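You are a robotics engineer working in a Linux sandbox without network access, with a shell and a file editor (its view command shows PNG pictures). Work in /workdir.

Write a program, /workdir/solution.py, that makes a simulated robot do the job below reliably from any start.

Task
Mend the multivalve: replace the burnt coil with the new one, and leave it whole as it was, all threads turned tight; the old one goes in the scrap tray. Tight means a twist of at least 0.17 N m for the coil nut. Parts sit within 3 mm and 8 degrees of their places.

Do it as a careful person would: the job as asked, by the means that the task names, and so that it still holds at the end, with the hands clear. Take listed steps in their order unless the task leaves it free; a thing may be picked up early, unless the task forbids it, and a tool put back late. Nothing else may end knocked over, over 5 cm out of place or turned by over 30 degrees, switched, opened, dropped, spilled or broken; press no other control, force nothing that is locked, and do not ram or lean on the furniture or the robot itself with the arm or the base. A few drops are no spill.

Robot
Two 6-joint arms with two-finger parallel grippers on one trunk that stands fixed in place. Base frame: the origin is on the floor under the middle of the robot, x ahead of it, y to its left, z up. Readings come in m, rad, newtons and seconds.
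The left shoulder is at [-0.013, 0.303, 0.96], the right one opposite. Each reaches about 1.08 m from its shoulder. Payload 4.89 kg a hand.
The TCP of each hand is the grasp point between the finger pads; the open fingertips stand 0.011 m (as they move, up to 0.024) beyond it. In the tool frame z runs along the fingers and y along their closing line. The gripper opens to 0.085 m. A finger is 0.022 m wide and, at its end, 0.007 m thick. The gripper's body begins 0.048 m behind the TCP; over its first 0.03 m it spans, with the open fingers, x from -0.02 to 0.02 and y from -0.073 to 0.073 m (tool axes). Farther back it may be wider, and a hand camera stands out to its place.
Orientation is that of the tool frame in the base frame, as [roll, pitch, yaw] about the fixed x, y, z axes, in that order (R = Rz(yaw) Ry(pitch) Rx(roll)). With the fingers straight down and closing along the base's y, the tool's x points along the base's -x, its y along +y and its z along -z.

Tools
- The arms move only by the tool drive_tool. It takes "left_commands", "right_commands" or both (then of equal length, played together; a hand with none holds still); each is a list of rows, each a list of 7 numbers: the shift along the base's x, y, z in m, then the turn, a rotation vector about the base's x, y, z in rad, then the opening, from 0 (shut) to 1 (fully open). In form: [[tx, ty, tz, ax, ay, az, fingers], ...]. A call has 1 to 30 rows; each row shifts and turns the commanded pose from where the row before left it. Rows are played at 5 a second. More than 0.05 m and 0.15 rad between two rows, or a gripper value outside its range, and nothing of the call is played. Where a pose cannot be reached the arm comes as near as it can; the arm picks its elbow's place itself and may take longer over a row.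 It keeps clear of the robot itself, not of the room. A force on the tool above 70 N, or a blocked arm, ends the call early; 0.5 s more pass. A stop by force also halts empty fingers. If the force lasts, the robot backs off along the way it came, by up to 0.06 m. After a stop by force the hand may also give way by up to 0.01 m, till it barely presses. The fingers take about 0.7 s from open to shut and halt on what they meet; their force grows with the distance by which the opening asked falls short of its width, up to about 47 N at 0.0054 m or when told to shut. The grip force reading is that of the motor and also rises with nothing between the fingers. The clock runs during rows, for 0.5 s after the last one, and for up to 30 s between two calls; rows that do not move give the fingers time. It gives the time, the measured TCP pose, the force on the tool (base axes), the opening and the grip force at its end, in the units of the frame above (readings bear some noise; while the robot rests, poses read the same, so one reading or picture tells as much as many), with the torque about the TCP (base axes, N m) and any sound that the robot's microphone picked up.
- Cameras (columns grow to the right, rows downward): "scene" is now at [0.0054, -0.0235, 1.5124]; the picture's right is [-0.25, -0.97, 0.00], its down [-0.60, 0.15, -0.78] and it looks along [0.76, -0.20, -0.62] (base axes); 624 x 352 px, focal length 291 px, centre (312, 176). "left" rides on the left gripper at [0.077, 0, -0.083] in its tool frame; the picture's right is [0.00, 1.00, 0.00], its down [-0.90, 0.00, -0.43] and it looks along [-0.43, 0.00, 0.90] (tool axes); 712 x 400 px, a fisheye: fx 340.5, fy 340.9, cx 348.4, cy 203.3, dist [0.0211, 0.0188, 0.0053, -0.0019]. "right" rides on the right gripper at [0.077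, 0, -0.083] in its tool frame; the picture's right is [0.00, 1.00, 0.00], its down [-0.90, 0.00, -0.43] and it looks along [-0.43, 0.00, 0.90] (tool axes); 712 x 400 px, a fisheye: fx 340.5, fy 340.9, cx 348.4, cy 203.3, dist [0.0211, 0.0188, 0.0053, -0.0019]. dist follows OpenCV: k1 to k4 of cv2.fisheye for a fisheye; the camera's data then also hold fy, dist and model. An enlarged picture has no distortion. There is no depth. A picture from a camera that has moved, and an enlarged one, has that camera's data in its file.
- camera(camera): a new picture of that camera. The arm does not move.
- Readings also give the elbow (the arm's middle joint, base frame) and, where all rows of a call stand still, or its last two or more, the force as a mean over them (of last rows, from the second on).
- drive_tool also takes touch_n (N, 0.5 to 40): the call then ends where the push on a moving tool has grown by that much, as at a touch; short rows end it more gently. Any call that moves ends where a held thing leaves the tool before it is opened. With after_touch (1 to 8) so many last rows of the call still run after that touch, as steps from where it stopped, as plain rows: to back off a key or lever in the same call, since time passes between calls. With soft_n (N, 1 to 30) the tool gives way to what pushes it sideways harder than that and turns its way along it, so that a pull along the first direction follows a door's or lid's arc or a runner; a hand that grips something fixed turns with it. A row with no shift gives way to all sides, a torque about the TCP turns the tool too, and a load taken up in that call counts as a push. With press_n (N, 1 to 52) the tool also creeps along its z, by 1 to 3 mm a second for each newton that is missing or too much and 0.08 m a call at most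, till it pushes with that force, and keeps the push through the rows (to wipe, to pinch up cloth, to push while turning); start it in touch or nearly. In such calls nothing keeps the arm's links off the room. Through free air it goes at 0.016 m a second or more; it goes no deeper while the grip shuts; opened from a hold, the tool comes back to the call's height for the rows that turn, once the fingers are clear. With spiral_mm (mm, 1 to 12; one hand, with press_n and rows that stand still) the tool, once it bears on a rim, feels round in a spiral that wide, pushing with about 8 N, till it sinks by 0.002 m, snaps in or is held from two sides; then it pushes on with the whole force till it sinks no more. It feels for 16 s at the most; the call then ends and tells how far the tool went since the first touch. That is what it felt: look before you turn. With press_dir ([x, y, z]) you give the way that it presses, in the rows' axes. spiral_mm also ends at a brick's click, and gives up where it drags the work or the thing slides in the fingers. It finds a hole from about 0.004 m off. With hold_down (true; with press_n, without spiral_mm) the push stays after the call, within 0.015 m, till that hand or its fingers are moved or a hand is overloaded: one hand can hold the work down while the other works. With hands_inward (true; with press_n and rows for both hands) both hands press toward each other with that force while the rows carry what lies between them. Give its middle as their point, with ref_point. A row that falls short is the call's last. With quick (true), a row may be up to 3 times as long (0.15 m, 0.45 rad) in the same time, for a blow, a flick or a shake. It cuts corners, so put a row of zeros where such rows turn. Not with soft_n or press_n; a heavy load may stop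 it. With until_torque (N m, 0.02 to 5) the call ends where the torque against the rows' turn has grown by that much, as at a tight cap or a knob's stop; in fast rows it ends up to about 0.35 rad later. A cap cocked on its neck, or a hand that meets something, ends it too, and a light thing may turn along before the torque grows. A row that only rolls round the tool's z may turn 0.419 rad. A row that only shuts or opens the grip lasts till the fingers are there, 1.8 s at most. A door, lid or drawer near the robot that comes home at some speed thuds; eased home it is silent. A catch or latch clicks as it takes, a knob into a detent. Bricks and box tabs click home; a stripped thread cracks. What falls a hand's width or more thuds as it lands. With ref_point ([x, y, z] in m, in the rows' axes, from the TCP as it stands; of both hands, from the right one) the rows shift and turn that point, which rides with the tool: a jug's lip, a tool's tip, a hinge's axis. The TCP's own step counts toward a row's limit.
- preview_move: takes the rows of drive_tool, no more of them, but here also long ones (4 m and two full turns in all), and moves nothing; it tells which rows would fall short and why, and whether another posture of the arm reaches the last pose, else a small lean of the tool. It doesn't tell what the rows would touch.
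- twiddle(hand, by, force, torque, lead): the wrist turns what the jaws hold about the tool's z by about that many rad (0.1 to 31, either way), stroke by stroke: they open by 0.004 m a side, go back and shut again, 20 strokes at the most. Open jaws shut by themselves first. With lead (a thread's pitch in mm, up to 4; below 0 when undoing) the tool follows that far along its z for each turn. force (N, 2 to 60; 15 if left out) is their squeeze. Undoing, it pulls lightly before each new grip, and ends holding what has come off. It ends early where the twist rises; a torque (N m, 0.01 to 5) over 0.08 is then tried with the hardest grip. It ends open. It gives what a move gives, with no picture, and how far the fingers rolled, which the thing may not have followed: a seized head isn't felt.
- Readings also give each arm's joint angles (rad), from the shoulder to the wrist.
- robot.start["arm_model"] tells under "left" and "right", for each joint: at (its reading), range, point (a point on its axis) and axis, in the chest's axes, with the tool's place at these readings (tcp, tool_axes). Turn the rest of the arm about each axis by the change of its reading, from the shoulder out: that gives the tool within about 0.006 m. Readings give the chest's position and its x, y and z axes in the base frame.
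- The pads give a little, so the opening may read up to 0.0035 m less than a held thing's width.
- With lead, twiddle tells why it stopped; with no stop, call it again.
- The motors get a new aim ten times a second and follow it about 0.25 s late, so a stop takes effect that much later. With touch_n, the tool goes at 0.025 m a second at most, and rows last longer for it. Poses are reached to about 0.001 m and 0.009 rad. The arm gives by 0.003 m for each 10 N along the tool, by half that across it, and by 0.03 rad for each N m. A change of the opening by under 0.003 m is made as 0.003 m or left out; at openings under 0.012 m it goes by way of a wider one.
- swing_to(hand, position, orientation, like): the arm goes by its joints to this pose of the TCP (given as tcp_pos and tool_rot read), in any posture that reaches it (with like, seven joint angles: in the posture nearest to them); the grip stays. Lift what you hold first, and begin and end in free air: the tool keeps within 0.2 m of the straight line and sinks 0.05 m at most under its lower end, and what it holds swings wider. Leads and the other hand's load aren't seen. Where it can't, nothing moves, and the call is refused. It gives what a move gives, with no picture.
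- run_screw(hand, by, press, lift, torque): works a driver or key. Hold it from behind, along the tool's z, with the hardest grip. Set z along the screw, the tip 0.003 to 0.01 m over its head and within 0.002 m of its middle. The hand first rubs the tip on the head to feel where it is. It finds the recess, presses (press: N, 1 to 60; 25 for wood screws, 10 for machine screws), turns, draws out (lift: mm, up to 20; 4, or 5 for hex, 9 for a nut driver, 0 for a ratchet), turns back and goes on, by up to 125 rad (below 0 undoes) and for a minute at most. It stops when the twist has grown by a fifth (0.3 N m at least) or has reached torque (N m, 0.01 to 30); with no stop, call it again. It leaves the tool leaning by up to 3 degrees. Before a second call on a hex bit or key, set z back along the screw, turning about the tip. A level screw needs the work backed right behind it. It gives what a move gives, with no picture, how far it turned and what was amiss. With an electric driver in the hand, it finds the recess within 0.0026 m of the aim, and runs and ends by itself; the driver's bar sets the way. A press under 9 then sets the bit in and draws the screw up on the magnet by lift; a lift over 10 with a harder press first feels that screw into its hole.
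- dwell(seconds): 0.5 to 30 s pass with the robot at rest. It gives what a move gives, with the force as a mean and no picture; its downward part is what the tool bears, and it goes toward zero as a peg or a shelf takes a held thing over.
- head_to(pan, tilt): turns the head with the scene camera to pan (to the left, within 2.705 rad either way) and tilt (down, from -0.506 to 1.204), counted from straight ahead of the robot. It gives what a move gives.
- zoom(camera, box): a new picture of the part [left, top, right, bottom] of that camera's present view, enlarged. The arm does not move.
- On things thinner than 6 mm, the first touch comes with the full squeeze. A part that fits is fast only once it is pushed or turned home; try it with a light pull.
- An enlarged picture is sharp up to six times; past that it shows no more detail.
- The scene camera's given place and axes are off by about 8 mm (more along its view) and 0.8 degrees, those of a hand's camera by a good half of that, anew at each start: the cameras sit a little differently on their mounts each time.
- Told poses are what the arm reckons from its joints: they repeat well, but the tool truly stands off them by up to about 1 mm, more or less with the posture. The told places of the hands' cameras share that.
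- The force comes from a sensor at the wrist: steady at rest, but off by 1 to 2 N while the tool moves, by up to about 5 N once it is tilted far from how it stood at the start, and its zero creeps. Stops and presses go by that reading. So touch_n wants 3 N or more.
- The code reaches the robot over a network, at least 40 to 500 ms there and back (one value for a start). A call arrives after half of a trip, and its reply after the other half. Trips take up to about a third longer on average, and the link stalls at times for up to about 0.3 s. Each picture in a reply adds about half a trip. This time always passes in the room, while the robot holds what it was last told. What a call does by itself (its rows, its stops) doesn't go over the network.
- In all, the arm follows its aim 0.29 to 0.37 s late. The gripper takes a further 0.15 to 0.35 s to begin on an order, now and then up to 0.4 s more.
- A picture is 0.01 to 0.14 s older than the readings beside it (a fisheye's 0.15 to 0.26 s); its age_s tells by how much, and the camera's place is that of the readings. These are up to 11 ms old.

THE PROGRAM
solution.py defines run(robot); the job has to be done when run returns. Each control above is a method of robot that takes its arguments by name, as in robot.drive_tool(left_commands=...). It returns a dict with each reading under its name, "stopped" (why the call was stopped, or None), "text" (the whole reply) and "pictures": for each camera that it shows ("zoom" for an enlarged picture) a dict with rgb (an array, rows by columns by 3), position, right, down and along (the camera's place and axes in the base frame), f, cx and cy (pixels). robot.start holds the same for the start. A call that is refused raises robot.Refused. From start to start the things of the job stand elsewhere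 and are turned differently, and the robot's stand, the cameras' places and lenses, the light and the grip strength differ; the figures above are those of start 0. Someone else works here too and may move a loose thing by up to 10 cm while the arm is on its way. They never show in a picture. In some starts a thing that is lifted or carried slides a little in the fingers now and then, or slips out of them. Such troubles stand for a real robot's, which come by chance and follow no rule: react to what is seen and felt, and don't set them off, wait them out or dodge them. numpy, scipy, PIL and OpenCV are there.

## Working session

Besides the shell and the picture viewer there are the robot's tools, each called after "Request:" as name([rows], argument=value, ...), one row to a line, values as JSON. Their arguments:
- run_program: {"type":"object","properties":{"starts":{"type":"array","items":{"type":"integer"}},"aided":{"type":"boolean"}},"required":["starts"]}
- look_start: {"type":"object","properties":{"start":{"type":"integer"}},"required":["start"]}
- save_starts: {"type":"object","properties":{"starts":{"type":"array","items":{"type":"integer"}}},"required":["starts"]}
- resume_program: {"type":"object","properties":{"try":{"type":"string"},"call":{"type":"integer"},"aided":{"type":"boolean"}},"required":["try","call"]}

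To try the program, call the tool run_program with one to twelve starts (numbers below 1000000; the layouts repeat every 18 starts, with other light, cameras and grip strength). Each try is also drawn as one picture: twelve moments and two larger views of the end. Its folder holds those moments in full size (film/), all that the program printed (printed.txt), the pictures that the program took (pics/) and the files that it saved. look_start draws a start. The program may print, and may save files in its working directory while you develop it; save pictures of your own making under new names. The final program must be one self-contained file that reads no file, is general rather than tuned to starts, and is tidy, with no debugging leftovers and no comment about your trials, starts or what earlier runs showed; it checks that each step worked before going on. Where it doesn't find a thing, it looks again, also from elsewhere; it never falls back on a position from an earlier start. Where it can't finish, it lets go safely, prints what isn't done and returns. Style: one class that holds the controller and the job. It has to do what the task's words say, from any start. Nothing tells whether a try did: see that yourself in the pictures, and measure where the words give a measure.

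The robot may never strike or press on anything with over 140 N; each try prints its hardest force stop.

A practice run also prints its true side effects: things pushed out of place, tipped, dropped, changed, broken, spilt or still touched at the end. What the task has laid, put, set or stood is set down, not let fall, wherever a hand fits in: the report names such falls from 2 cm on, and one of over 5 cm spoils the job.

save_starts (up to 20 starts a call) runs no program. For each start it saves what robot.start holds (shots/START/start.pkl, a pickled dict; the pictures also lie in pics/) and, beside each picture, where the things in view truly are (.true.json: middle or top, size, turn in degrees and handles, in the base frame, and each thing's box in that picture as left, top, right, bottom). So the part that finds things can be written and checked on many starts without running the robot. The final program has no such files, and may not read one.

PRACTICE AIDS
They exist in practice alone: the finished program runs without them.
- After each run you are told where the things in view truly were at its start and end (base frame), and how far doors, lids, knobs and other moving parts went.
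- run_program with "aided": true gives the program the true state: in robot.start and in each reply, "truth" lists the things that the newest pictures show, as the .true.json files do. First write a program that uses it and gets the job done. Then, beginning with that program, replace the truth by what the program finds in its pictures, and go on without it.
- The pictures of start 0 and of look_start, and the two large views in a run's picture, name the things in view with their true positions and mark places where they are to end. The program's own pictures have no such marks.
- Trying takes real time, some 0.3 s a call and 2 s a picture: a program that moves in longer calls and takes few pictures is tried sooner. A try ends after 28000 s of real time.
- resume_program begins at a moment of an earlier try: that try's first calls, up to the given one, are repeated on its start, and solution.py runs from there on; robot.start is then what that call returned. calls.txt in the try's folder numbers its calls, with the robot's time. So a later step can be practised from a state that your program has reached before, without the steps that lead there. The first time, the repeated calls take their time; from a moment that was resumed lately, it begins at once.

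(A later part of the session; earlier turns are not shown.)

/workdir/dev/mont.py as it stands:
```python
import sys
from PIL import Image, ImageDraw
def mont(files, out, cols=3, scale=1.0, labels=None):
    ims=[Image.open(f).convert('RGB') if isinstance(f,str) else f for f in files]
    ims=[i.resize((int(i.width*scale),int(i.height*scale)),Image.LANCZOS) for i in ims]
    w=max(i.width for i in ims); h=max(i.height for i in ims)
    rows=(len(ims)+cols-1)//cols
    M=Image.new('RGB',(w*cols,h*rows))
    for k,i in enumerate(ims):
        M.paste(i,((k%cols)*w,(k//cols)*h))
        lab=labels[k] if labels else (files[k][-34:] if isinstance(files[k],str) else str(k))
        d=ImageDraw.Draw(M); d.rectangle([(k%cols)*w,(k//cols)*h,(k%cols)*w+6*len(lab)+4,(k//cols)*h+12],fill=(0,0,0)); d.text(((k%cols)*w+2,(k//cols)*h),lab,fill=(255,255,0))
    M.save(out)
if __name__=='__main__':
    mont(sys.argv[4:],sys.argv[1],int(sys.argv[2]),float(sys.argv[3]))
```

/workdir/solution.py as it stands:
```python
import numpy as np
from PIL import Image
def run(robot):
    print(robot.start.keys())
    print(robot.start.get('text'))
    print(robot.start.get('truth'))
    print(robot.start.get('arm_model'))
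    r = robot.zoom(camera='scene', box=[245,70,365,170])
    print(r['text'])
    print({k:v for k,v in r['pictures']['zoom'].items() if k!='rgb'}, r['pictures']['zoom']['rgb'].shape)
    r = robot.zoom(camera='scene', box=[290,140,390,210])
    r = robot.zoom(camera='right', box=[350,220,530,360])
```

View /workdir/dev/a.png

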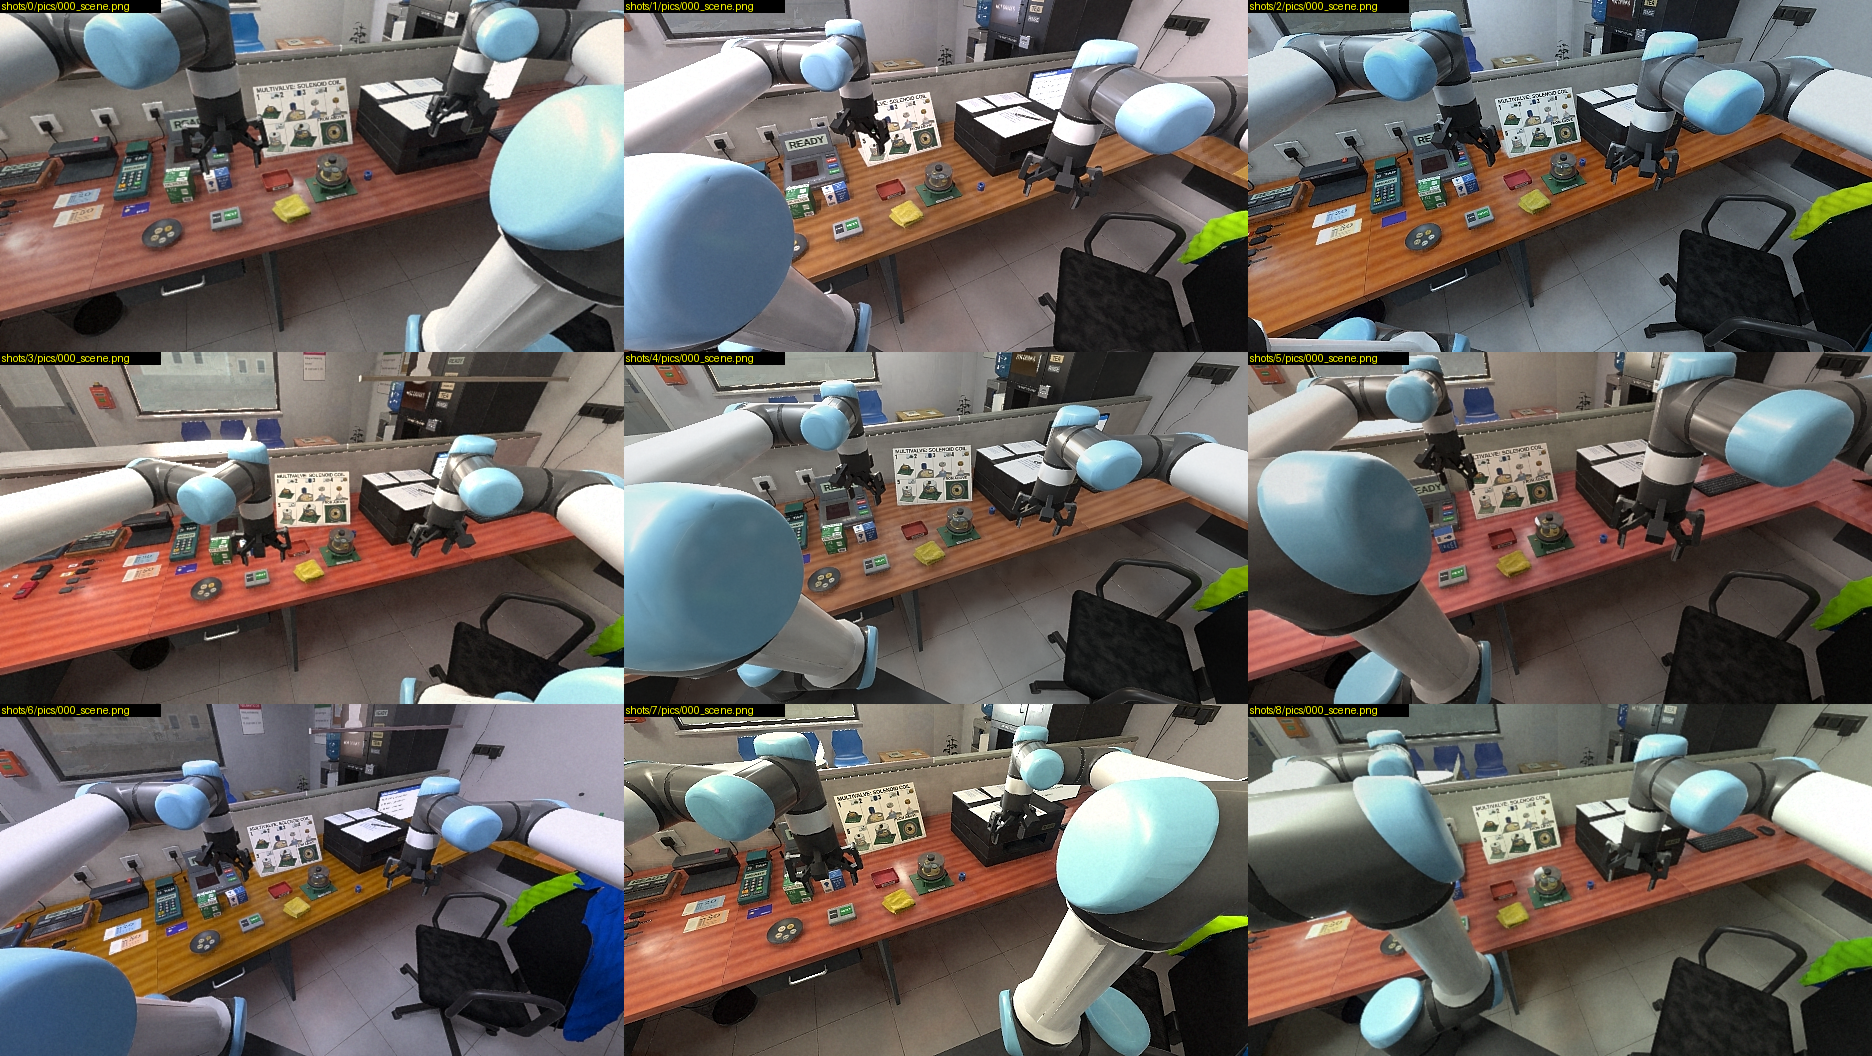

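View /workdir/dev/b.png

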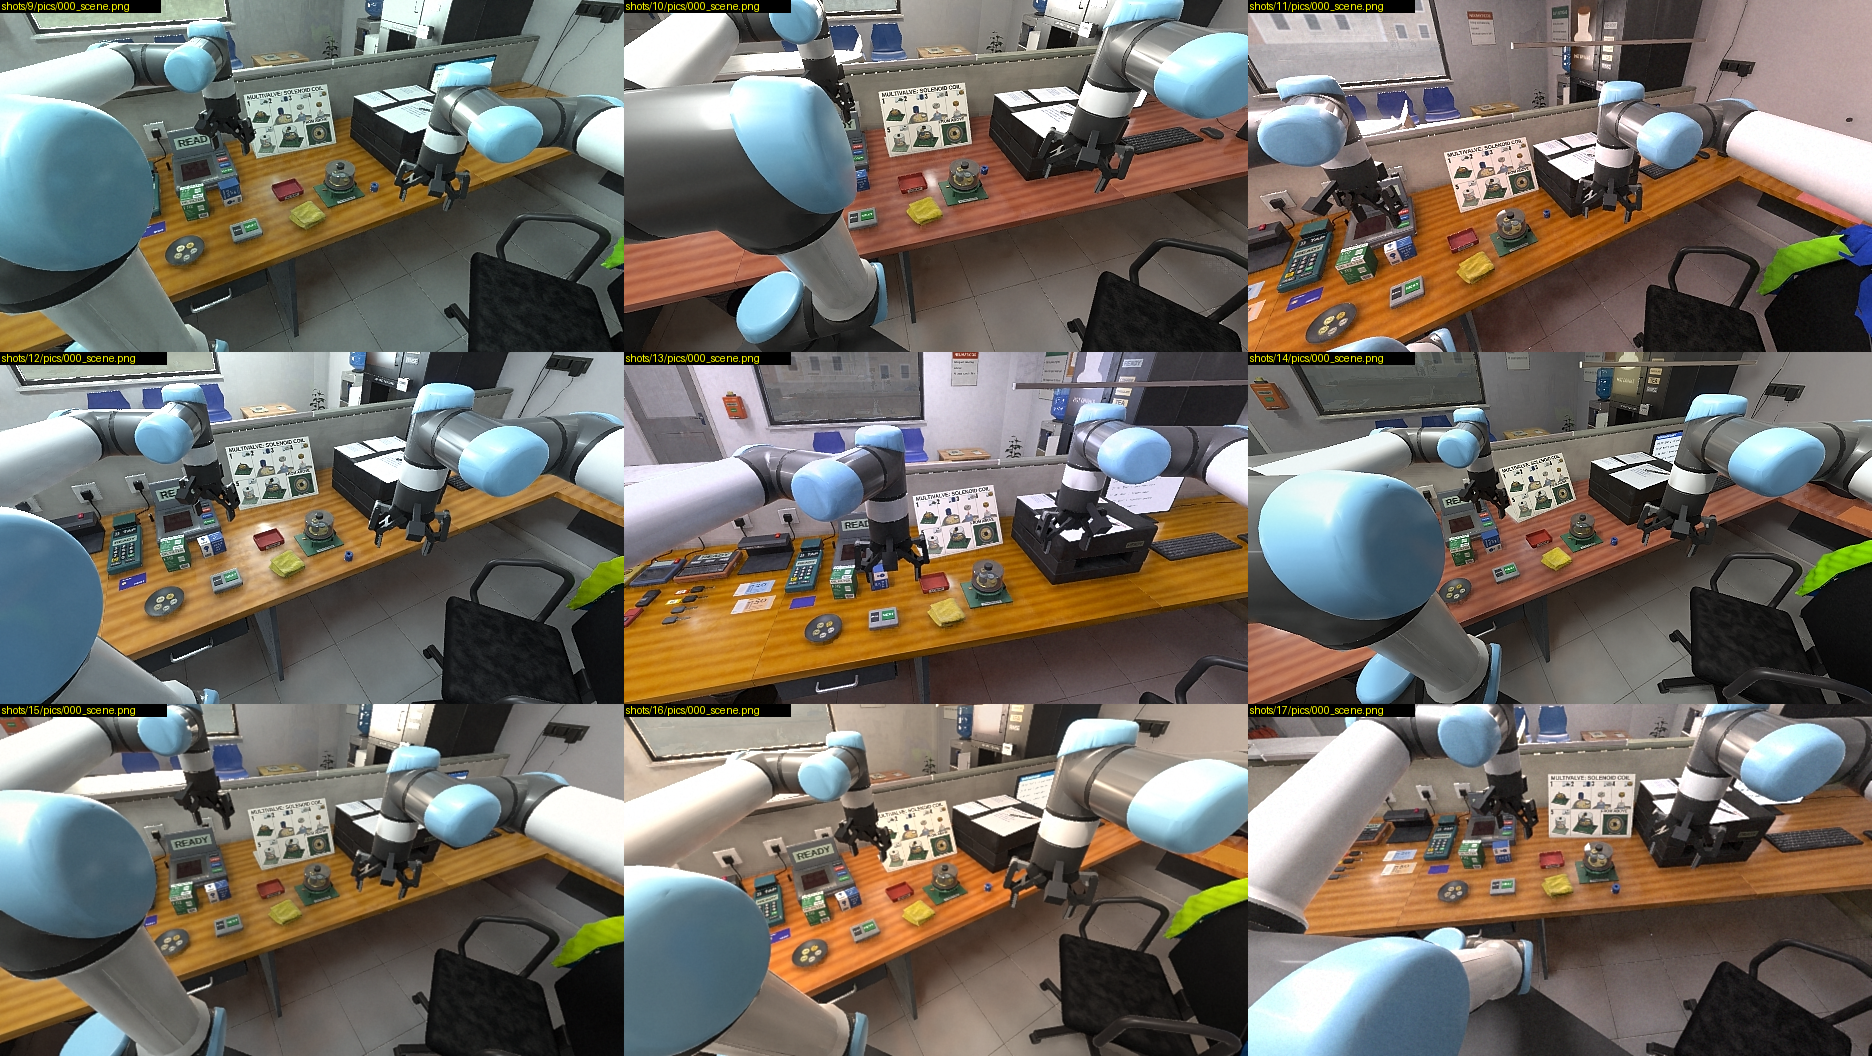

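```bash
cd /workdir; head -c 600 shots/1/pics/000_scene.true.json; echo; cat > dev/truth.py <<'EOF'
import json, pickle
def start(i): return pickle.load(open(f'/workdir/shots/{i}/start.pkl','rb'))
def truth(i):
    seen={}
    for c in ['scene','right','left']:
        d=json.load(open(f'/workdir/shots/{i}/pics/000_{c}.true.json'))
        for t in d['things']: seen[t['name']]=t
    return seen
EOF
cd dev; python3 - <<'EOF'
from truth import *
import numpy as np
for i in range(18):
    s=start(i); seen=truth(i)
    L=seen['housing lid']; C=seen['coil']; S=seen['scrap']
    a=np.radians(L['yaw']); R=np.array([[np.cos(a),np.sin(a)],[-np.sin(a),np.cos(a)]])
    loc=lambda p: np.round(R@(np.array(p[:2])-L['centre'][:2]),3)
    print(i,'lid',L['centre'],L['yaw'],'coil',C['centre'],C['tilt'],loc(C['centre']),'scrap',loc(S['top']),'post',loc(seen['burnt coil']['centre']),'L',s['left_tcp_pos'],'R',s['right_tcp_pos'],s['head pan, tilt'], (round(seen['coil nut']['centre'][2]-seen['burnt coil']['centre'][2],4), seen['coil nut']['yaw']-L['yaw']) if 'coil nut' in seen else None)
    print('      ', {k:list(loc(v['centre'])) for k,v in seen.items() if 'centre' in v and k not in('coil','housing lid','burnt coil','coil nut','sealing collar','next turn key','back turn key','coin')}.__repr__().replace('np.float64',''))
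EOF
```

```text
{"time_s": 0.0, "things": [{"name": "coil", "centre": [0.888, 0.186, 0.778], "size": [0.032, 0.03, 0.03], "yaw": -142.0, "tilt": 0, "foot_top_z": [0.763, 0.793], "box": [353, 182, 361, 192]}, {"name": "sealing collar", "centre": [0.778, 0.364, 0.866], "size": [0.029, 0.028, 0.009], "yaw": -42.0, "tilt": 0, "foot_top_z": [0.861, 0.87]}, {"name": "coil nut", "centre": [0.778, 0.364, 0.877], "size": [0.025, 0.025, 0.012], "yaw": -141.0, "tilt": 0, "foot_top_z": [0.871, 0.883]}, {"name": "housing lid", "centre": [0.79, 0.353, 0.865], "size": [0.116, 0.116, 0.08], "yaw": -42.0, "tilt": 0, "foot_top
0 lid [0.81, -0.322, 0.864] -87.0 coil [0.827, -0.485, 0.777] 0 [0.164 0.008] scrap [-0.191  0.09 ] post [-0.017 -0.   ] L [0.4745, 0.0056, 1.1732] R [0.5272, -0.5203, 1.151] [-0.251, 0.668] None
       {}
1 lid [0.79, 0.353, 0.865] -42.0 coil [0.888, 0.186, 0.778] 0 [ 0.185 -0.059] scrap [-0.19   0.089] post [-0.016  0.   ] L [0.4808, 0.445, 1.147] R [0.4733, -0.0327, 1.1502] [0.412, 0.661] (0.031, -99.0)
       {'turn call box': [(-0.399), (-0.063)], 'duster': [(-0.174), (-0.08)]}
2 lid [0.874, 0.2, 0.858] -51.0 coil [1.018, 0.132, 0.771] 0 [0.143 0.069] scrap [-0.191  0.089] post [-0.016  0.   ] L [0.4468, 0.3385, 1.1564] R [0.4721, -0.0497, 1.135] [0.227, 0.684] (0.03, 0.0)
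       {'turn call box': [(-0.399), (-0.063)]}
3 lid [0.811, -0.306, 0.872] -84.0 coil [0.945, -0.419, 0.784] 0 [0.126 0.121] scrap [-0.191  0.089] post [-0.017  0.001] L [0.4738, 0.0222, 1.0979] R [0.4226, -0.4291, 1.1082] [-0.188, 0.613] (0.031, 182.0)
       {'turn call box': [(-0.4), (-0.063)], 'duster': [(-0.174), (-0.08)]}
4 lid [0.816, 0.256, 0.853] -46.0 coil [1.044, 0.145, 0.766] 0 [0.238 0.087] scrap [-0.189  0.091] post [-0.016  0.   ] L [0.4676, 0.4597, 1.1123] R [0.5591, -0.0333, 1.084] [0.403, 0.696] (0.031, 139.0)
       {'turn call box': [(-0.4), (-0.059)], 'bulb kit box': [(-0.41), (0.131)], 'duster': [(-0.175), (-0.079)], 'oil filter box': [(-0.539), (0.121)], 'coin dish': [(-0.6), (-0.059)]}
5 lid [0.765, 0.373, 0.871] -48.0 coil [0.85, 0.163, 0.784] 0 [ 0.213 -0.077] scrap [-0.19   0.091] post [-0.018 -0.   ] L [0.5023, 0.535, 1.1599] R [0.3882, 0.0057, 1.1841] [0.358, 0.674] (0.032, 147.0)
       {'turn call box': [(-0.401), (-0.059)], 'duster': [(-0.175), (-0.079)], 'bulb kit box': [(-0.41), (0.131)], 'scrap tray': [(-0.19), (0.091)]}
6 lid [0.894, 0.281, 0.855] -41.0 coil [0.941, 0.068, 0.768] 0 [ 0.175 -0.13 ] scrap [-0.19   0.091] post [-0.017 -0.   ] L [0.4262, 0.4166, 1.1386] R [0.554, -0.0862, 1.1071] [0.311, 0.653] (0.031, 109.0)
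       {'turn call box': [(-0.4), (-0.059)], 'coin dish': [(-0.601), (-0.059)]}Traceback (most recent call last):
  File "<stdin>", line 8, in <module>
KeyError: 'burnt coil'
```

```bash
cd /workdir/dev; python3 - <<'EOF'
from truth import *
import numpy as np
for i in range(18):
    s=start(i); seen=truth(i)
    L=seen['housing lid']; C=seen['coil']; S=seen['scrap']
    a=np.radians(L['yaw']); R=np.array([[np.cos(a),np.sin(a)],[-np.sin(a),np.cos(a)]])
    loc=lambda p: np.round(R@(np.array(p[:2])-L['centre'][:2]),3)
    print(i,'lid',L['centre'],L['yaw'],'coil',C['centre'],C['tilt'],loc(C['centre']),'scrap',loc(S['top']), (round(seen['coil nut']['centre'][2]-seen['burnt coil']['centre'][2],4), seen['coil nut']['yaw']-L['yaw']) if 'coil nut' in seen else None)
EOF
```

```text
0 lid [0.81, -0.322, 0.864] -87.0 coil [0.827, -0.485, 0.777] 0 [0.164 0.008] scrap [-0.191  0.09 ] None
1 lid [0.79, 0.353, 0.865] -42.0 coil [0.888, 0.186, 0.778] 0 [ 0.185 -0.059] scrap [-0.19   0.089] (0.031, -99.0)
2 lid [0.874, 0.2, 0.858] -51.0 coil [1.018, 0.132, 0.771] 0 [0.143 0.069] scrap [-0.191  0.089] (0.03, 0.0)
3 lid [0.811, -0.306, 0.872] -84.0 coil [0.945, -0.419, 0.784] 0 [0.126 0.121] scrap [-0.191  0.089] (0.031, 182.0)
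4 lid [0.816, 0.256, 0.853] -46.0 coil [1.044, 0.145, 0.766] 0 [0.238 0.087] scrap [-0.189  0.091] (0.031, 139.0)
5 lid [0.765, 0.373, 0.871] -48.0 coil [0.85, 0.163, 0.784] 0 [ 0.213 -0.077] scrap [-0.19   0.091] (0.032, 147.0)
6 lid [0.894, 0.281, 0.855] -41.0 coil [0.941, 0.068, 0.768] 0 [ 0.175 -0.13 ] scrap [-0.19   0.091] (0.031, 109.0)
7 lid [0.812, -0.303, 0.859] -86.0 coil [0.78, -0.442, 0.772] 0 [ 0.136 -0.042] scrap [-0.19   0.089] None
8 lid [0.709, 0.391, 0.86] -48.0 coil [0.829, 0.233, 0.773] 0 [ 0.198 -0.017] scrap [-0.19  0.09] (0.03, 0.0)
9 lid [0.896, 0.223, 0.854] -46.0 coil [0.959, 0.087, 0.767] 0 [ 0.142 -0.049] scrap [-0.19  0.09] (0.03, 0.0)
10 lid [0.759, 0.321, 0.866] -47.0 coil [0.915, 0.285, 0.779] 0 [0.133 0.09 ] scrap [-0.19  0.09] (0.031, 225.0)
11 lid [0.713, 0.367, 0.854] -48.0 coil [0.886, 0.262, 0.766] 0 [0.194 0.058] scrap [-0.19   0.091] (0.03, 0.0)
12 lid [0.87, 0.219, 0.856] -49.0 coil [0.796, 0.08, 0.768] 0 [ 0.056 -0.147] scrap [-0.19  0.09] (0.031, -70.0)
13 lid [0.801, -0.316, 0.854] -87.0 coil [0.927, -0.363, 0.767] 0 [0.054 0.123] scrap [-0.191  0.089] (0.032, 141.0)
14 lid [0.878, 0.298, 0.871] -40.0 coil [0.913, 0.142, 0.784] 0 [ 0.127 -0.097] scrap [-0.19   0.088] (0.03, 0.0)
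15 lid [0.827, 0.223, 0.866] -50.0 coil [0.969, 0.049, 0.779] 0 [ 0.225 -0.003] scrap [-0.189  0.091] None
16 lid [0.843, 0.295, 0.87] -40.0 coil [0.921, 0.105, 0.782] 0 [ 0.182 -0.095] scrap [-0.19  0.09] (0.032, 86.0)
17 lid [0.719, 0.334, 0.87] -52.0 coil [0.656, 0.215, 0.783] 0 [ 0.055 -0.123] scrap [-0.191  0.088] (0.03, 0.0)
```

```bash
cd /workdir; cat > dev/base.py <<'EOF'
import numpy as np, cv2, pickle
from scipy.spatial.transform import Rotation as Rot

def down(yaw):
    return Rot.from_euler('z', yaw).as_matrix() @ np.diag([-1., 1., -1.])

class B:
    def __init__(s, robot, hand):
        s.r = robot; s.h = hand; s.last = robot.start; s.g = None; s.n=0
    def pos(s): return np.array(s.last[s.h+'_tcp_pos'])
    def rot(s): return Rot.from_euler('xyz', s.last[s.h+'_tool_rot']).as_matrix()
    def width(s): return s.last[s.h+'_grip_width']
    def show(s, tag=''):
        L=s.last; h=s.h
        print(tag, 't=%.1f'%L['time'], L[h+'_tcp_pos'], L[h+'_tool_rot'], 'F', L[h+'_contact_force'], 'M', L[h+'_moment'], 'w', L[h+'_grip_width'], 'gf', L[h+'_grasp_force'], 'stop', L['stopped'], list(L.get('pictures',{})))
    def extra(s):
        keep=[l for l in s.last['text'].split('\n') if not l.startswith(('left_','right_','chest','head','time'))]
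        print('   >>', keep)
    def drive(s, rows, **k):
        s.last = s.r.drive_tool(**{s.h+'_commands':[[float(v) for v in r] for r in rows]}, **k); return s.last
    def go(s, p=None, R=None, g=None, step=0.03, **k):
        if g is not None: s.g=g
        d = np.zeros(3) if p is None else np.array(p)-s.pos()
        w = np.zeros(3) if R is None else Rot.from_matrix(R@s.rot().T).as_rotvec()
        n = max(1,int(np.ceil(max(np.linalg.norm(d)/step, np.linalg.norm(w)/0.14))))
        rows=[[*(d/n),*(w/n),s.g]]*n
        for i in range(0,n,30):
            s.drive(rows[i:i+30],**k)
            if s.last['stopped']: break
        return s.last
    def grip(s,g,n=1):
        s.g=g; return s.drive([[0]*6+[g]]*n)
    def save(s,name,r,cam):
        p=dict(r['pictures'][cam]); p['tcp']=s.pos(); p['R']=s.rot(); p['truth']=r.get('truth'); p['width']=s.width()
        pickle.dump(p,open(name+'.pkl','wb'))
        return p
    def cam(s,name=None):
        r=s.r.camera(camera=s.h); s.pic=r['pictures'][s.h]
        if name: s.save(name,r,s.h)
        return s.pic
    def zoom_at(s,X,half,name=None):
        u,v=project(s.pic,np.array([X]))[0]
        r=s.r.zoom(camera=s.h,box=[int(u-half),int(v-half),int(u+half),int(v+half)])
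        if name: s.save(name,r,'zoom')
        return r['pictures']['zoom']

def project(c,X):
    d=np.asarray(X)-c['position']; x=d@c['right']; y=d@c['down']; z=d@c['along']
    if c.get('model')=='fisheye':
        r=np.hypot(x,y)+1e-12; t=np.arctan2(r,z); k=c['dist']
        td=t*(1+k[0]*t**2+k[1]*t**4+k[2]*t**6+k[3]*t**8)
        return np.stack([c['cx']+c['f']*td*x/r,c['cy']+c['fy']*td*y/r],-1)
    return np.stack([c['cx']+c['f']*x/z,c['cy']+c['f']*y/z],-1)
EOF
cat > dev/e1.py <<'EOF'
def run(robot):
    T={t['name']:t for t in robot.start['truth']}
    lid=np.array(T['housing lid']['centre']); b=B(robot,'left' if lid[1]>0 else 'right'); b.g=1
    yaw=np.radians(T['housing lid']['yaw'])+np.pi/2
    r=robot.zoom(camera='scene',box=[240,85,330,170])
    top=lid+[0,0,0.04]
    b.go(top+[0,0,0.12],down(0)); b.show('above'); b.extra()
    b.cam('a0'); z=b.zoom_at(lid,90,'a1'); print({k:v for k,v in z.items() if k!='rgb'}); print({k:v for k,v in b.pic.items() if k!='rgb'})
    b.go(top+[0,0,0.04],down(0)); b.show('above'); b.extra()
    b.cam('a2'); b.zoom_at(lid,110,'a3')
    b.go(top+[0,0,0.04],down(np.pi/2)); b.show('above'); b.extra()
    b.cam('a4'); b.zoom_at(lid,110,'a5')
    b.grip(0.45); b.show()
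    b.go(top+[0,0,-0.005]); b.show()
    b.cam('a6');b.zoom_at(top,70,'a7')
    b.grip(0.0); b.show(); b.extra()
    b.cam('a8')
    for i in range(4):
        b.go(b.pos()+[0,0,0.002],step=0.001); b.show('lift'); b.extra()
    b.cam('a9')
EOF
cat dev/base.py dev/e1.py > solution.py
```

```text
(no output)
```

Request:
run_program(starts=[1], aided=true)

```text
start 1: the program ran to its end; ended at 19 s after 21 calls; force stops 0; side effects: mv lid is still touched; picture: runs/003_start1/film.png
truly, at the start (base frame, m): coil middle [0.888, 0.186, 0.778], turned -142.0 degrees; sealing collar middle [0.778, 0.364, 0.866], turned -42.0 degrees; coil nut middle [0.778, 0.364, 0.877], turned -141.0 degrees; housing lid middle [0.79, 0.353, 0.865], turned -42.0 degrees; burnt coil middle [0.778, 0.364, 0.846], turned -42.0 degrees; scrap top [0.708, 0.546, 0.767], turned -39.0 degrees; next turn key middle [0.464, 0.561, 0.79], slid to -0.0 (shut 0.0, open 0.003); back turn key middle [0.43, 0.592, 0.79], slid to -0.0 (shut 0.0, open 0.003); turn call box middle [0.451, 0.573, 0.775], turned -42.0 degrees; duster middle [0.607, 0.41, 0.775], its own corners [[0.596, 0.475, 0.766], [0.587, 0.469, 0.772], [0.568, 0.47, 0.773], [0.593, 0.475, 0.784]], 29% lying open
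truly, at the end (base frame, m): coil middle [0.888, 0.186, 0.778], turned -142.0 degrees; sealing collar middle [0.778, 0.364, 0.866], turned -42.0 degrees; coil nut middle [0.778, 0.364, 0.877], turned -141.0 degrees; housing lid middle [0.79, 0.353, 0.865], turned -42.0 degrees; burnt coil middle [0.778, 0.364, 0.846], turned -42.0 degrees; scrap top [0.708, 0.546, 0.767], turned -39.0 degrees; multivalve middle [0.79, 0.353, 0.82], turned -42.0 degrees; duster middle [0.607, 0.41, 0.775], its own corners [[0.596, 0.475, 0.766], [0.587, 0.469, 0.772], [0.568, 0.47, 0.773], [0.593, 0.475, 0.784]], 29% lying open; scrap tray middle [0.708, 0.546, 0.776], turned -39.0 degrees; next turn key middle [0.464, 0.561, 0.79], slid to -0.0 (shut 0.0, open 0.003); leaflet middle [1.041, 0.689, 0.896], turned -38.0 degrees; turn call box middle [0.451, 0.573, 0.775], turned -42.0 degrees; quotation sheet middle [1.158, 0.135, 0.996], its own corners [[1.098, 0.306, 0.995], [0.976, 0.135, 0.996], [1.218, -0.037, 0.996], [1.34, 0.134, 0.996]], 100% lying open; bulb kit box middle [0.569, 0.722, 0.798], turned -37.0 degrees; back turn key middle [0.43, 0.592, 0.79], slid to -0.0 (shut 0.0, open 0.003)
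truly, parts that move: next turn key slides from 0 (shut) to 3 (open) mm: -0 at the start, -0 to -0 on the way, -0 at the end; back turn key slides from 0 (shut) to 3 (open) mm: -0 at the start, -0 to -0 on the way, -0 at the end
above t=3.2 [0.7904, 0.3521, 1.0245] [-3.142, 0.0, 3.14] F [-0.5, -0.8, -0.1] M [0.11, -0.06, -0.02] w 0.0853 gf 0.2 stop None []
   >> ["left joints allow a turn about the tool's z of: [2.967, -3.142]"]
{'position': array([0.714 , 0.352 , 1.1064]), 'right': array([0.0016, 1.    , 0.0018]), 'down': array([ 0.9022, -0.0022,  0.4313]), 'along': array([ 4.313e-01,  9.000e-04, -9.022e-01]), 'f': 1248.0, 'cx': 353.3, 'cy': 550.7, 'age_s': 0.239}
{'position': array([0.7141, 0.3518, 1.1065]), 'right': array([0.0017, 1.    , 0.002 ]), 'down': array([ 0.9024, -0.0024,  0.431 ]), 'along': array([ 0.431 ,  0.001 , -0.9024]), 'f': 340.5, 'cx': 348.4, 'cy': 203.3, 'fy': 340.9, 'dist': array([ 0.0211,  0.0188,  0.0053, -0.0019]), 'model': 'fisheye', 'age_s': 0.236}
above t=4.7 [0.7904, 0.3532, 0.9454] [-3.142, 0.002, 3.14] F [-0.6, -0.9, -0.2] M [0.12, -0.11, 0.01] w 0.0853 gf 0.0 stop None []
   >> ["left joints allow a turn about the tool's z of: [2.967, -3.142]"]
above t=8.0 [0.7904, 0.3532, 0.9456] [-3.14, 0.0, -1.567] F [-0.1, -0.6, 0.0] M [0.08, -0.01, 0.01] w 0.0853 gf 0.1 stop None []
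   >> ["left joints allow a turn about the tool's z of: [4.538, -1.571]"]
 t=10.1 [0.7904, 0.3532, 0.9456] [-3.14, 0.0, -1.567] F [-0.2, -0.8, -0.2] M [0.11, -0.03, 0.01] w 0.0387 gf 0.1 stop None []
 t=11.9 [0.7906, 0.3528, 0.9118] [-3.138, 0.0, -1.567] F [-1.9, -0.1, 24.2] M [0.11, 0.23, -0.01] w 0.0359 gf 6.9 stop None []
 t=13.6 [0.7908, 0.3529, 0.9126] [-3.136, -0.002, -1.567] F [-1.2, -1.9, 25.3] M [0.17, 0.08, -0.02] w 0.0299 gf 37.9 stop None []
   >> ["left joints allow a turn about the tool's z of: [4.538, -1.571]"]
lift t=15.0 [0.7908, 0.3529, 0.9126] [-3.136, -0.002, -1.567] F [-0.4, -2.0, 21.4] M [0.16, 0.03, 0.0] w 0.0299 gf 37.9 stop None []
   >> ["left joints allow a turn about the tool's z of: [4.538, -1.571]"]
lift t=16.3 [0.7908, 0.3529, 0.9126] [-3.136, -0.004, -1.567] F [0.1, -2.0, 17.7] M [0.12, -0.02, -0.01] w 0.0299 gf 37.7 stop None []
   >> ["left joints allow a turn about the tool's z of: [4.538, -1.571]"]
lift t=17.6 [0.7908, 0.3529, 0.9126] [-3.136, -0.004, -1.567] F [1.2, -2.2, 13.9] M [0.18, -0.04, 0.0] w 0.0299 gf 38.4 stop None []
   >> ["left joints allow a turn about the tool's z of: [4.538, -1.571]"]
lift t=19.0 [0.7908, 0.3529, 0.9126] [-3.136, -0.004, -1.567] F [1.9, -1.9, 9.8] M [0.14, -0.1, -0.01] w 0.0299 gf 37.3 stop None []
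   >> ["left joints allow a turn about the tool's z of: [4.538, -1.571]"]
```

```bash
cd /workdir; ls runs/003_start1 runs/003_start1/pics; cat runs/003_start1/calls.txt; cd runs/003_start1/pics; python3 /workdir/dev/mont.py /workdir/dev/a.png 2 1 $(ls *_zoom.png | tail -4); python3 /workdir/dev/mont.py /workdir/dev/b.png 2 1 $(ls *_left.png | tail -6)
```

```text
runs/003_start1:
a0.pkl
a1.pkl
a2.pkl
a3.pkl
a4.pkl
a5.pkl
a6.pkl
a7.pkl
a8.pkl
a9.pkl
calls.txt
film
film.png
pics
printed.txt
solution.py

runs/003_start1/pics:
000_left.json
000_left.png
000_right.json
000_right.png
000_scene.json
000_scene.png
001_zoom.json
001_zoom.png
003_left.json
003_left.png
004_zoom.json
004_zoom.png
006_left.json
006_left.png
007_zoom.json
007_zoom.png
010_left.json
010_left.png
011_zoom.json
011_zoom.png
014_left.json
014_left.png
015_zoom.json
015_zoom.png
018_left.json
018_left.png
024_left.json
024_left.png
1 0.1 s zoom
2 3.2 s drive_tool
3 3.3 s camera
4 3.3 s zoom
5 4.7 s drive_tool
6 4.8 s camera
7 4.8 s zoom
8 8.0 s drive_tool
9 8.1 s camera
10 8.2 s zoom
11 10.1 s drive_tool
12 11.9 s drive_tool
13 12.0 s camera
14 12.1 s zoom
15 13.6 s drive_tool
16 13.7 s camera
17 15.0 s drive_tool
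18 16.3 s drive_tool
19 17.6 s drive_tool
20 19.0 s drive_tool
21 19.1 s camera
```

View /workdir/dev/a.png

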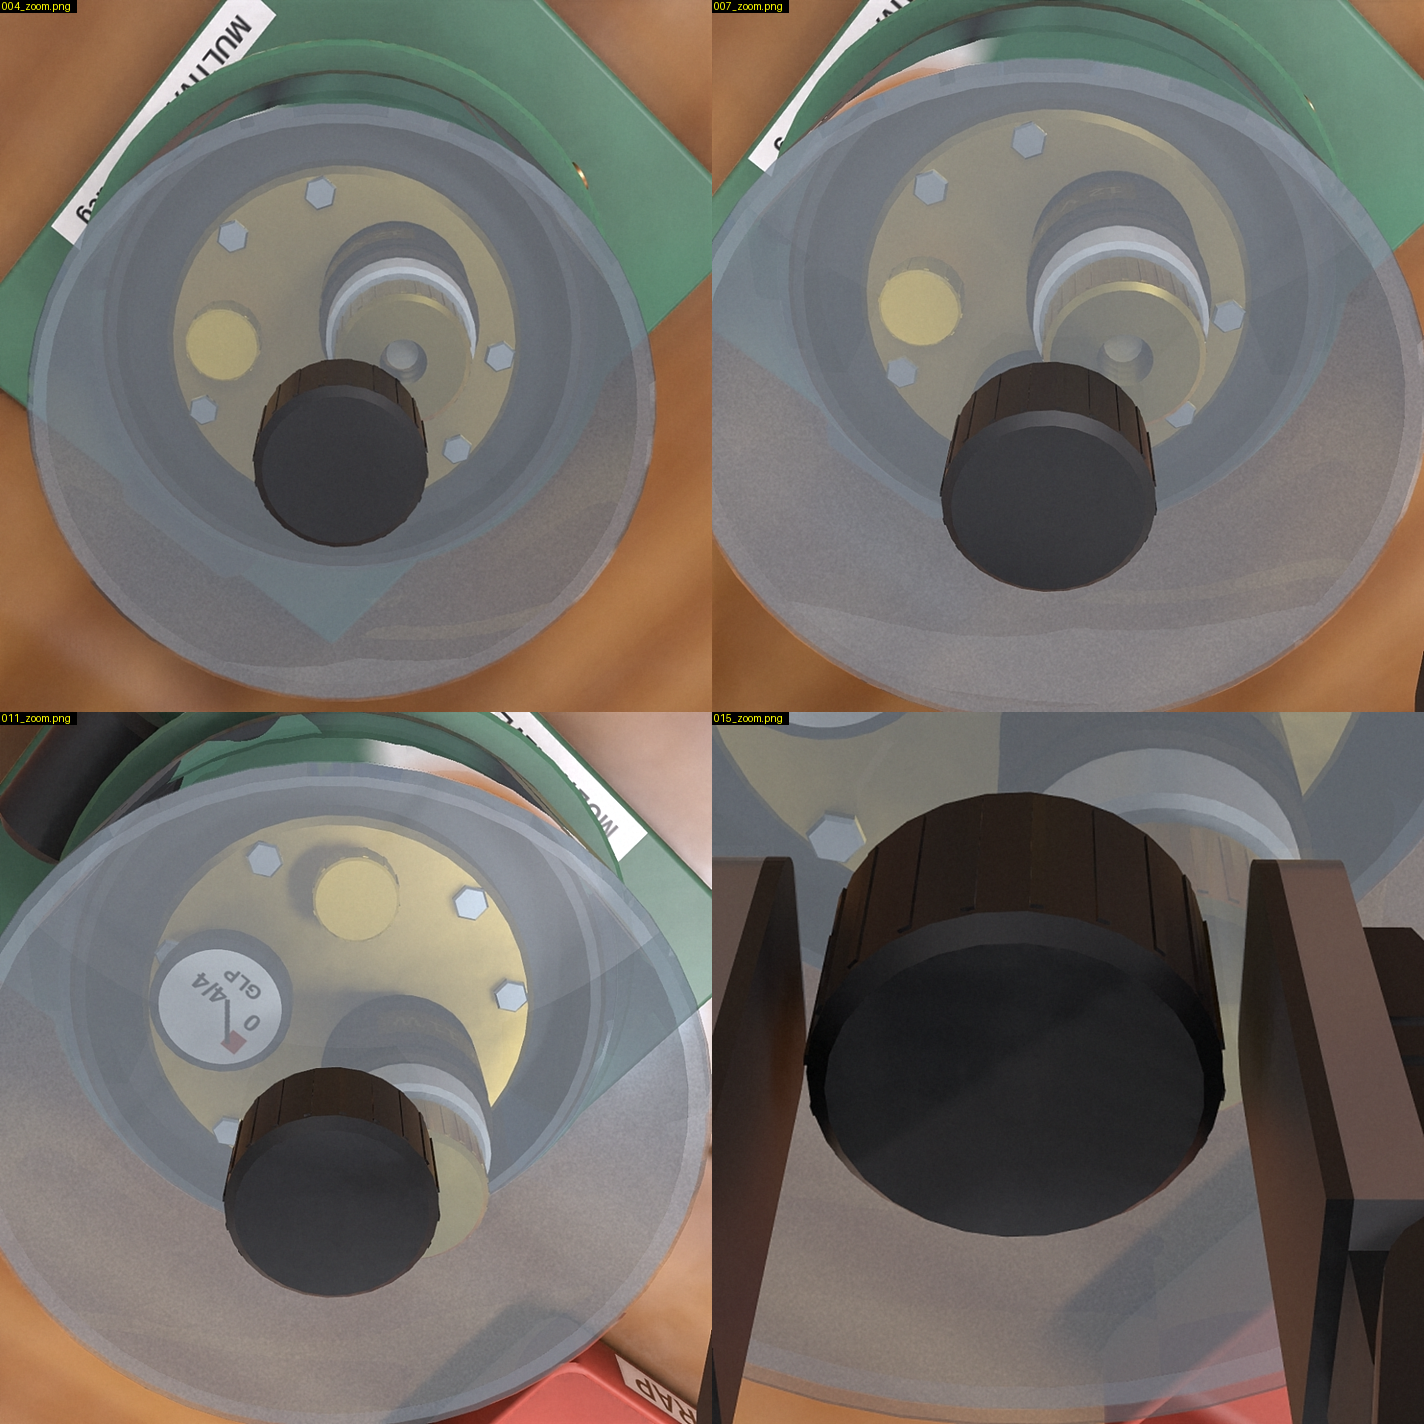

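View /workdir/dev/b.png

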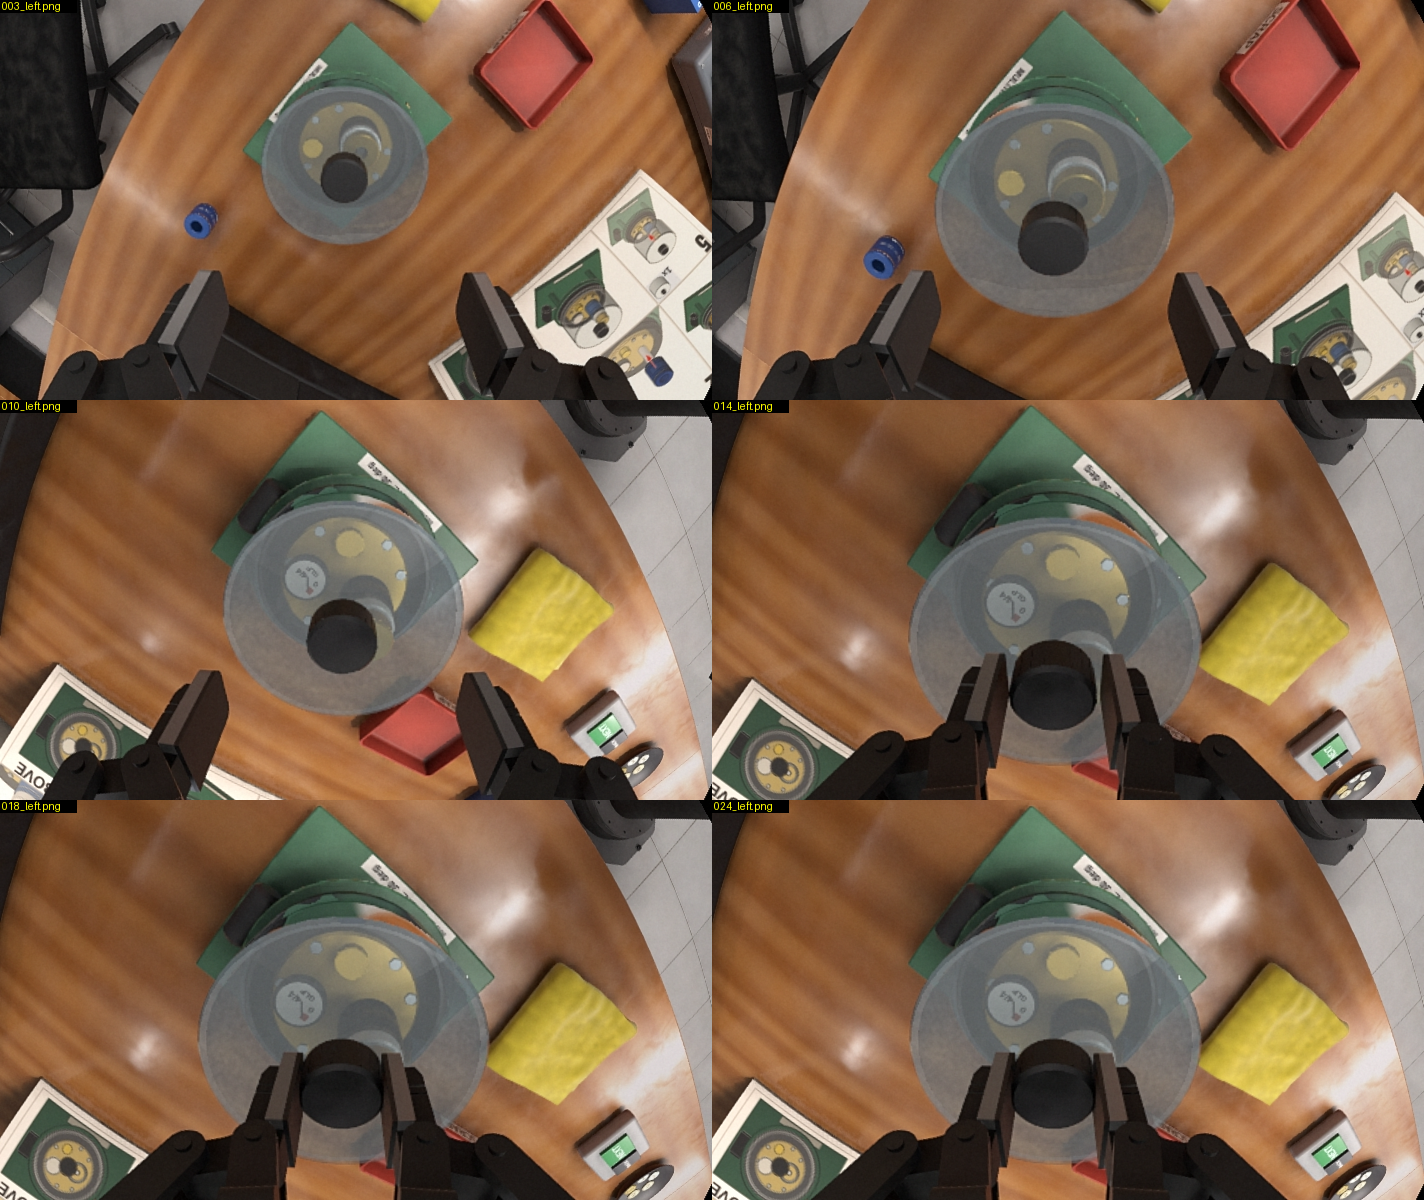

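```bash
cd /workdir; python3 - <<'EOF'
s=open('dev/base.py').read()
s=s.replace("s.g = None; s.n=0","s.g = None; s.n=0; s.sync()")
s=s.replace("    def pos(s):","    def sync(s): s.cp=s.pos(); s.cR=s.rot()\n    def pos(s):")
s=s.replace("""for r in rows]}, **k); return s.last""","""for r in rows]}, **k)
        for r in rows:
            s.cp=s.cp+np.array(r[:3]); s.cR=Rot.from_rotvec(r[3:6]).as_matrix()@s.cR
        if s.last['stopped']: s.sync()
        return s.last""")
s=s.replace("np.array(p)-s.pos()","np.array(p)-s.cp").replace("R@s.rot().T","R@s.cR.T")
s=s.replace("'stop', L['stopped'], list(L.get('pictures',{})))","'stop', L['stopped'], 'cmd-meas', np.round((s.cp-s.pos())*1000,1))")
s=s.replace("if not l.startswith(('left_','right_','chest','head','time'))]\n        print","if not l.startswith(('left_','right_','chest','head','time','left joints','right joints'))]\n        if keep: print")
open('dev/base.py','w').write(s)
EOF
cat > dev/e2.py <<'EOF'
def run(robot):
    T={t['name']:t for t in robot.start['truth']}
    lid=np.array(T['housing lid']['centre']); b=B(robot,'left' if lid[1]>0 else 'right'); b.g=1
    a=np.radians(T['housing lid']['yaw']); ex=np.array([np.cos(a),np.sin(a),0]); ey=np.array([-np.sin(a),np.cos(a),0])
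    table=lid[2]-0.102
    top=lid+[0,0,0.04]
    b.go(top+[0,0,0.05],down(0),g=0.5); b.show('above'); b.extra()
    b.go(top+[0,0,0.010],step=0.01); b.show()
    b.grip(0.0); b.show(); b.extra()
    for i in range(5):
        b.go(b.cp+[0,0,0.003],step=0.001); b.show('lift'); b.extra()
    b.go(top+[0,0,0.10],step=0.01); b.show('up')
    b.cam('a0')
    park=lid+0.17*ex+0.08*ey; park[2]=b.cp[2]
    b.go(park); b.show()
    park[2]=table+0.08+0.010+0.015
    b.go(park); b.show()
    b.go(park-[0,0,0.03],step=0.002,touch_n=4); b.show('touch'); b.extra()
    b.grip(0.0,3); b.show('still'); b.extra()
    b.grip(0.55); b.show()
    b.go(b.cp+[0,0,0.05]); b.show()
    post=lid-0.0165*ex
    post[2]=table+0.12
    b.go(post+[0,0,0.12],g=1); b.show()
    b.cam('a1'); b.zoom_at(post-[0,0,0.04],100,'a2')
    b.go(post+[0,0,0.05],g=1); b.show()
    b.cam('a3'); b.zoom_at(post-[0,0,0.02],60,'a4')
    # side view
    R=down(0)@Rot.from_euler('y',0.7).as_matrix()
    print(R)
    b.go(post+[0,0,0.10],g=1)
    b.go(post+[-0.08,0,0.07],R); b.show()
    b.cam('a5'); b.zoom_at(post-[0,0,0.04],100,'a6')
    R=down(0)@Rot.from_euler('y',-0.7).as_matrix()
    b.go(post+[-0.08,0,0.07],R); b.show()
    b.cam('a7'); b.zoom_at(post-[0,0,0.04],100,'a8')
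    b.go(post+[0,0,0.06],down(0)); b.show()
EOF
cat dev/base.py dev/e2.py > solution.py
```

```text
(no output)
```

Request:
run_program(starts=[1], aided=true)

```text
start 1: the program crashed; ended at 33 s after 26 calls; force stops 0; side effects: none; picture: runs/004_start1/film.png
truly, at the start (base frame, m): coil middle [0.888, 0.186, 0.778], turned -142.0 degrees; sealing collar middle [0.778, 0.364, 0.866], turned -42.0 degrees; coil nut middle [0.778, 0.364, 0.877], turned -141.0 degrees; housing lid middle [0.79, 0.353, 0.865], turned -42.0 degrees; burnt coil middle [0.778, 0.364, 0.846], turned -42.0 degrees; scrap top [0.708, 0.546, 0.767], turned -39.0 degrees; next turn key middle [0.464, 0.561, 0.79], slid to -0.0 (shut 0.0, open 0.003); back turn key middle [0.43, 0.592, 0.79], slid to -0.0 (shut 0.0, open 0.003); turn call box middle [0.451, 0.573, 0.775], turned -42.0 degrees; duster middle [0.607, 0.41, 0.775], its own corners [[0.596, 0.475, 0.766], [0.587, 0.469, 0.772], [0.568, 0.47, 0.773], [0.593, 0.475, 0.784]], 29% lying open
truly, at the end (base frame, m): coil middle [0.888, 0.186, 0.778], turned -142.0 degrees; sealing collar middle [0.778, 0.364, 0.866], turned -42.0 degrees; coil nut middle [0.778, 0.364, 0.877], turned -141.0 degrees; housing lid middle [0.929, 0.311, 0.809], turned -42.0 degrees; burnt coil middle [0.778, 0.364, 0.846], turned -42.0 degrees; scrap top [0.708, 0.546, 0.767], turned -39.0 degrees; multivalve middle [0.79, 0.353, 0.82], turned -42.0 degrees; duster middle [0.607, 0.41, 0.775], its own corners [[0.596, 0.475, 0.766], [0.587, 0.469, 0.772], [0.568, 0.47, 0.773], [0.593, 0.475, 0.784]], 29% lying open; scrap tray middle [0.708, 0.546, 0.776], turned -39.0 degrees; next turn key middle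 [0.464, 0.561, 0.79], slid to -0.0 (shut 0.0, open 0.003); turn call box middle [0.451, 0.573, 0.775], turned -42.0 degrees; back turn key middle [0.43, 0.592, 0.79], slid to -0.0 (shut 0.0, open 0.003); bulb kit box middle [0.569, 0.722, 0.798], turned -37.0 degrees
truly, parts that move: next turn key slides from 0 (shut) to 3 (open) mm: -0 at the start, -0 to -0 on the way, -0 at the end; back turn key slides from 0 (shut) to 3 (open) mm: -0 at the start, -0 to -0 on the way, -0 at the end
0.004, 3.14] F [-0.4, -0.5, -0.5] M [0.05, -0.07, -0.02] w 0.0299 gf 40.1 stop None cmd-meas [ 40.7 -11.2  -0.1]
 t=20.2 [0.9294, 0.3097, 0.8691] [-3.142, 0.004, 3.14] F [0.9, -0.6, -1.2] M [0.08, 0.11, 0.02] w 0.0299 gf 39.8 stop None cmd-meas [ 40.5 -11.   -1.1]
touch t=22.0 [0.929, 0.3095, 0.862] [3.14, 0.002, 3.14] F [0.2, -0.6, 0.7] M [0.2, 0.0, -0.02] w 0.0299 gf 40.1 stop stopped in row 6 (left hand): the force on the tool changed by as much as was asked; the commanded pose now lies on the row's line, as far along as the tool got cmd-meas [0. 0. 0.]
   >> ["stopped in row 6 (left hand): the force on the tool changed by as much as was asked; the commanded pose now lies on the row's line, as far along as the tool got"]
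still t=23.5 [0.9291, 0.3095, 0.862] [3.14, 0.002, 3.14] F [-0.1, -0.5, 0.6] M [0.19, -0.04, -0.04] w 0.0299 gf 39.8 stop None cmd-meas [-0.1  0.   0. ]
 t=25.0 [0.9291, 0.3095, 0.862] [3.14, 0.002, 3.14] F [-0.2, -0.7, 0.4] M [0.09, -0.05, -0.01] w 0.0468 gf 0.2 stop None cmd-meas [-0.1  0.   0. ]
 t=26.1 [0.929, 0.3098, 0.9109] [3.14, 0.002, 3.14] F [-0.9, 0.2, -0.6] M [-0.03, -0.14, -0.01] w 0.0468 gf 0.1 stop None cmd-meas [ 0.  -0.3  1.1]
 t=28.2 [0.7779, 0.3649, 1.0033] [3.14, 0.004, 3.14] F [-0.6, 0.3, -0.7] M [-0.03, -0.11, -0.03] w 0.0848 gf 0.0 stop None cmd-meas [-0.2 -0.9 -0.3]
 t=29.8 [0.7783, 0.3648, 0.9332] [3.14, 0.002, 3.14] F [0.1, -1.0, 0.0] M [0.14, -0.01, 0.01] w 0.0848 gf 0.0 stop None cmd-meas [-0.6 -0.8 -0.2]
[[-0.76484219  0.         -0.64421769]
 [ 0.          1.          0.        ]
 [ 0.64421769  0.         -0.76484219]]
 t=33.0 [0.6984, 0.3646, 0.9538] [3.141, -0.691, -3.138] F [0.5, -1.6, -0.2] M [0.2, 0.18, -0.16] w 0.0848 gf 0.1 stop None cmd-meas [-0.7 -0.6 -0.8]
Traceback (most recent call last):
  File "solution.py", line 91, in run
    b.cam('a5'); b.zoom_at(post-[0,0,0.04],100,'a6')
                 ~~~~~~~~~^^^^^^^^^^^^^^^^^^^^^^^^^^
  File "solution.py", line 48, in zoom_at
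    r=s.r.zoom(camera=s.h,box=[int(u-half),int(v-half),int(u+half),int(v+half)])
Refused: 515 is not a number from 0 to 400
```

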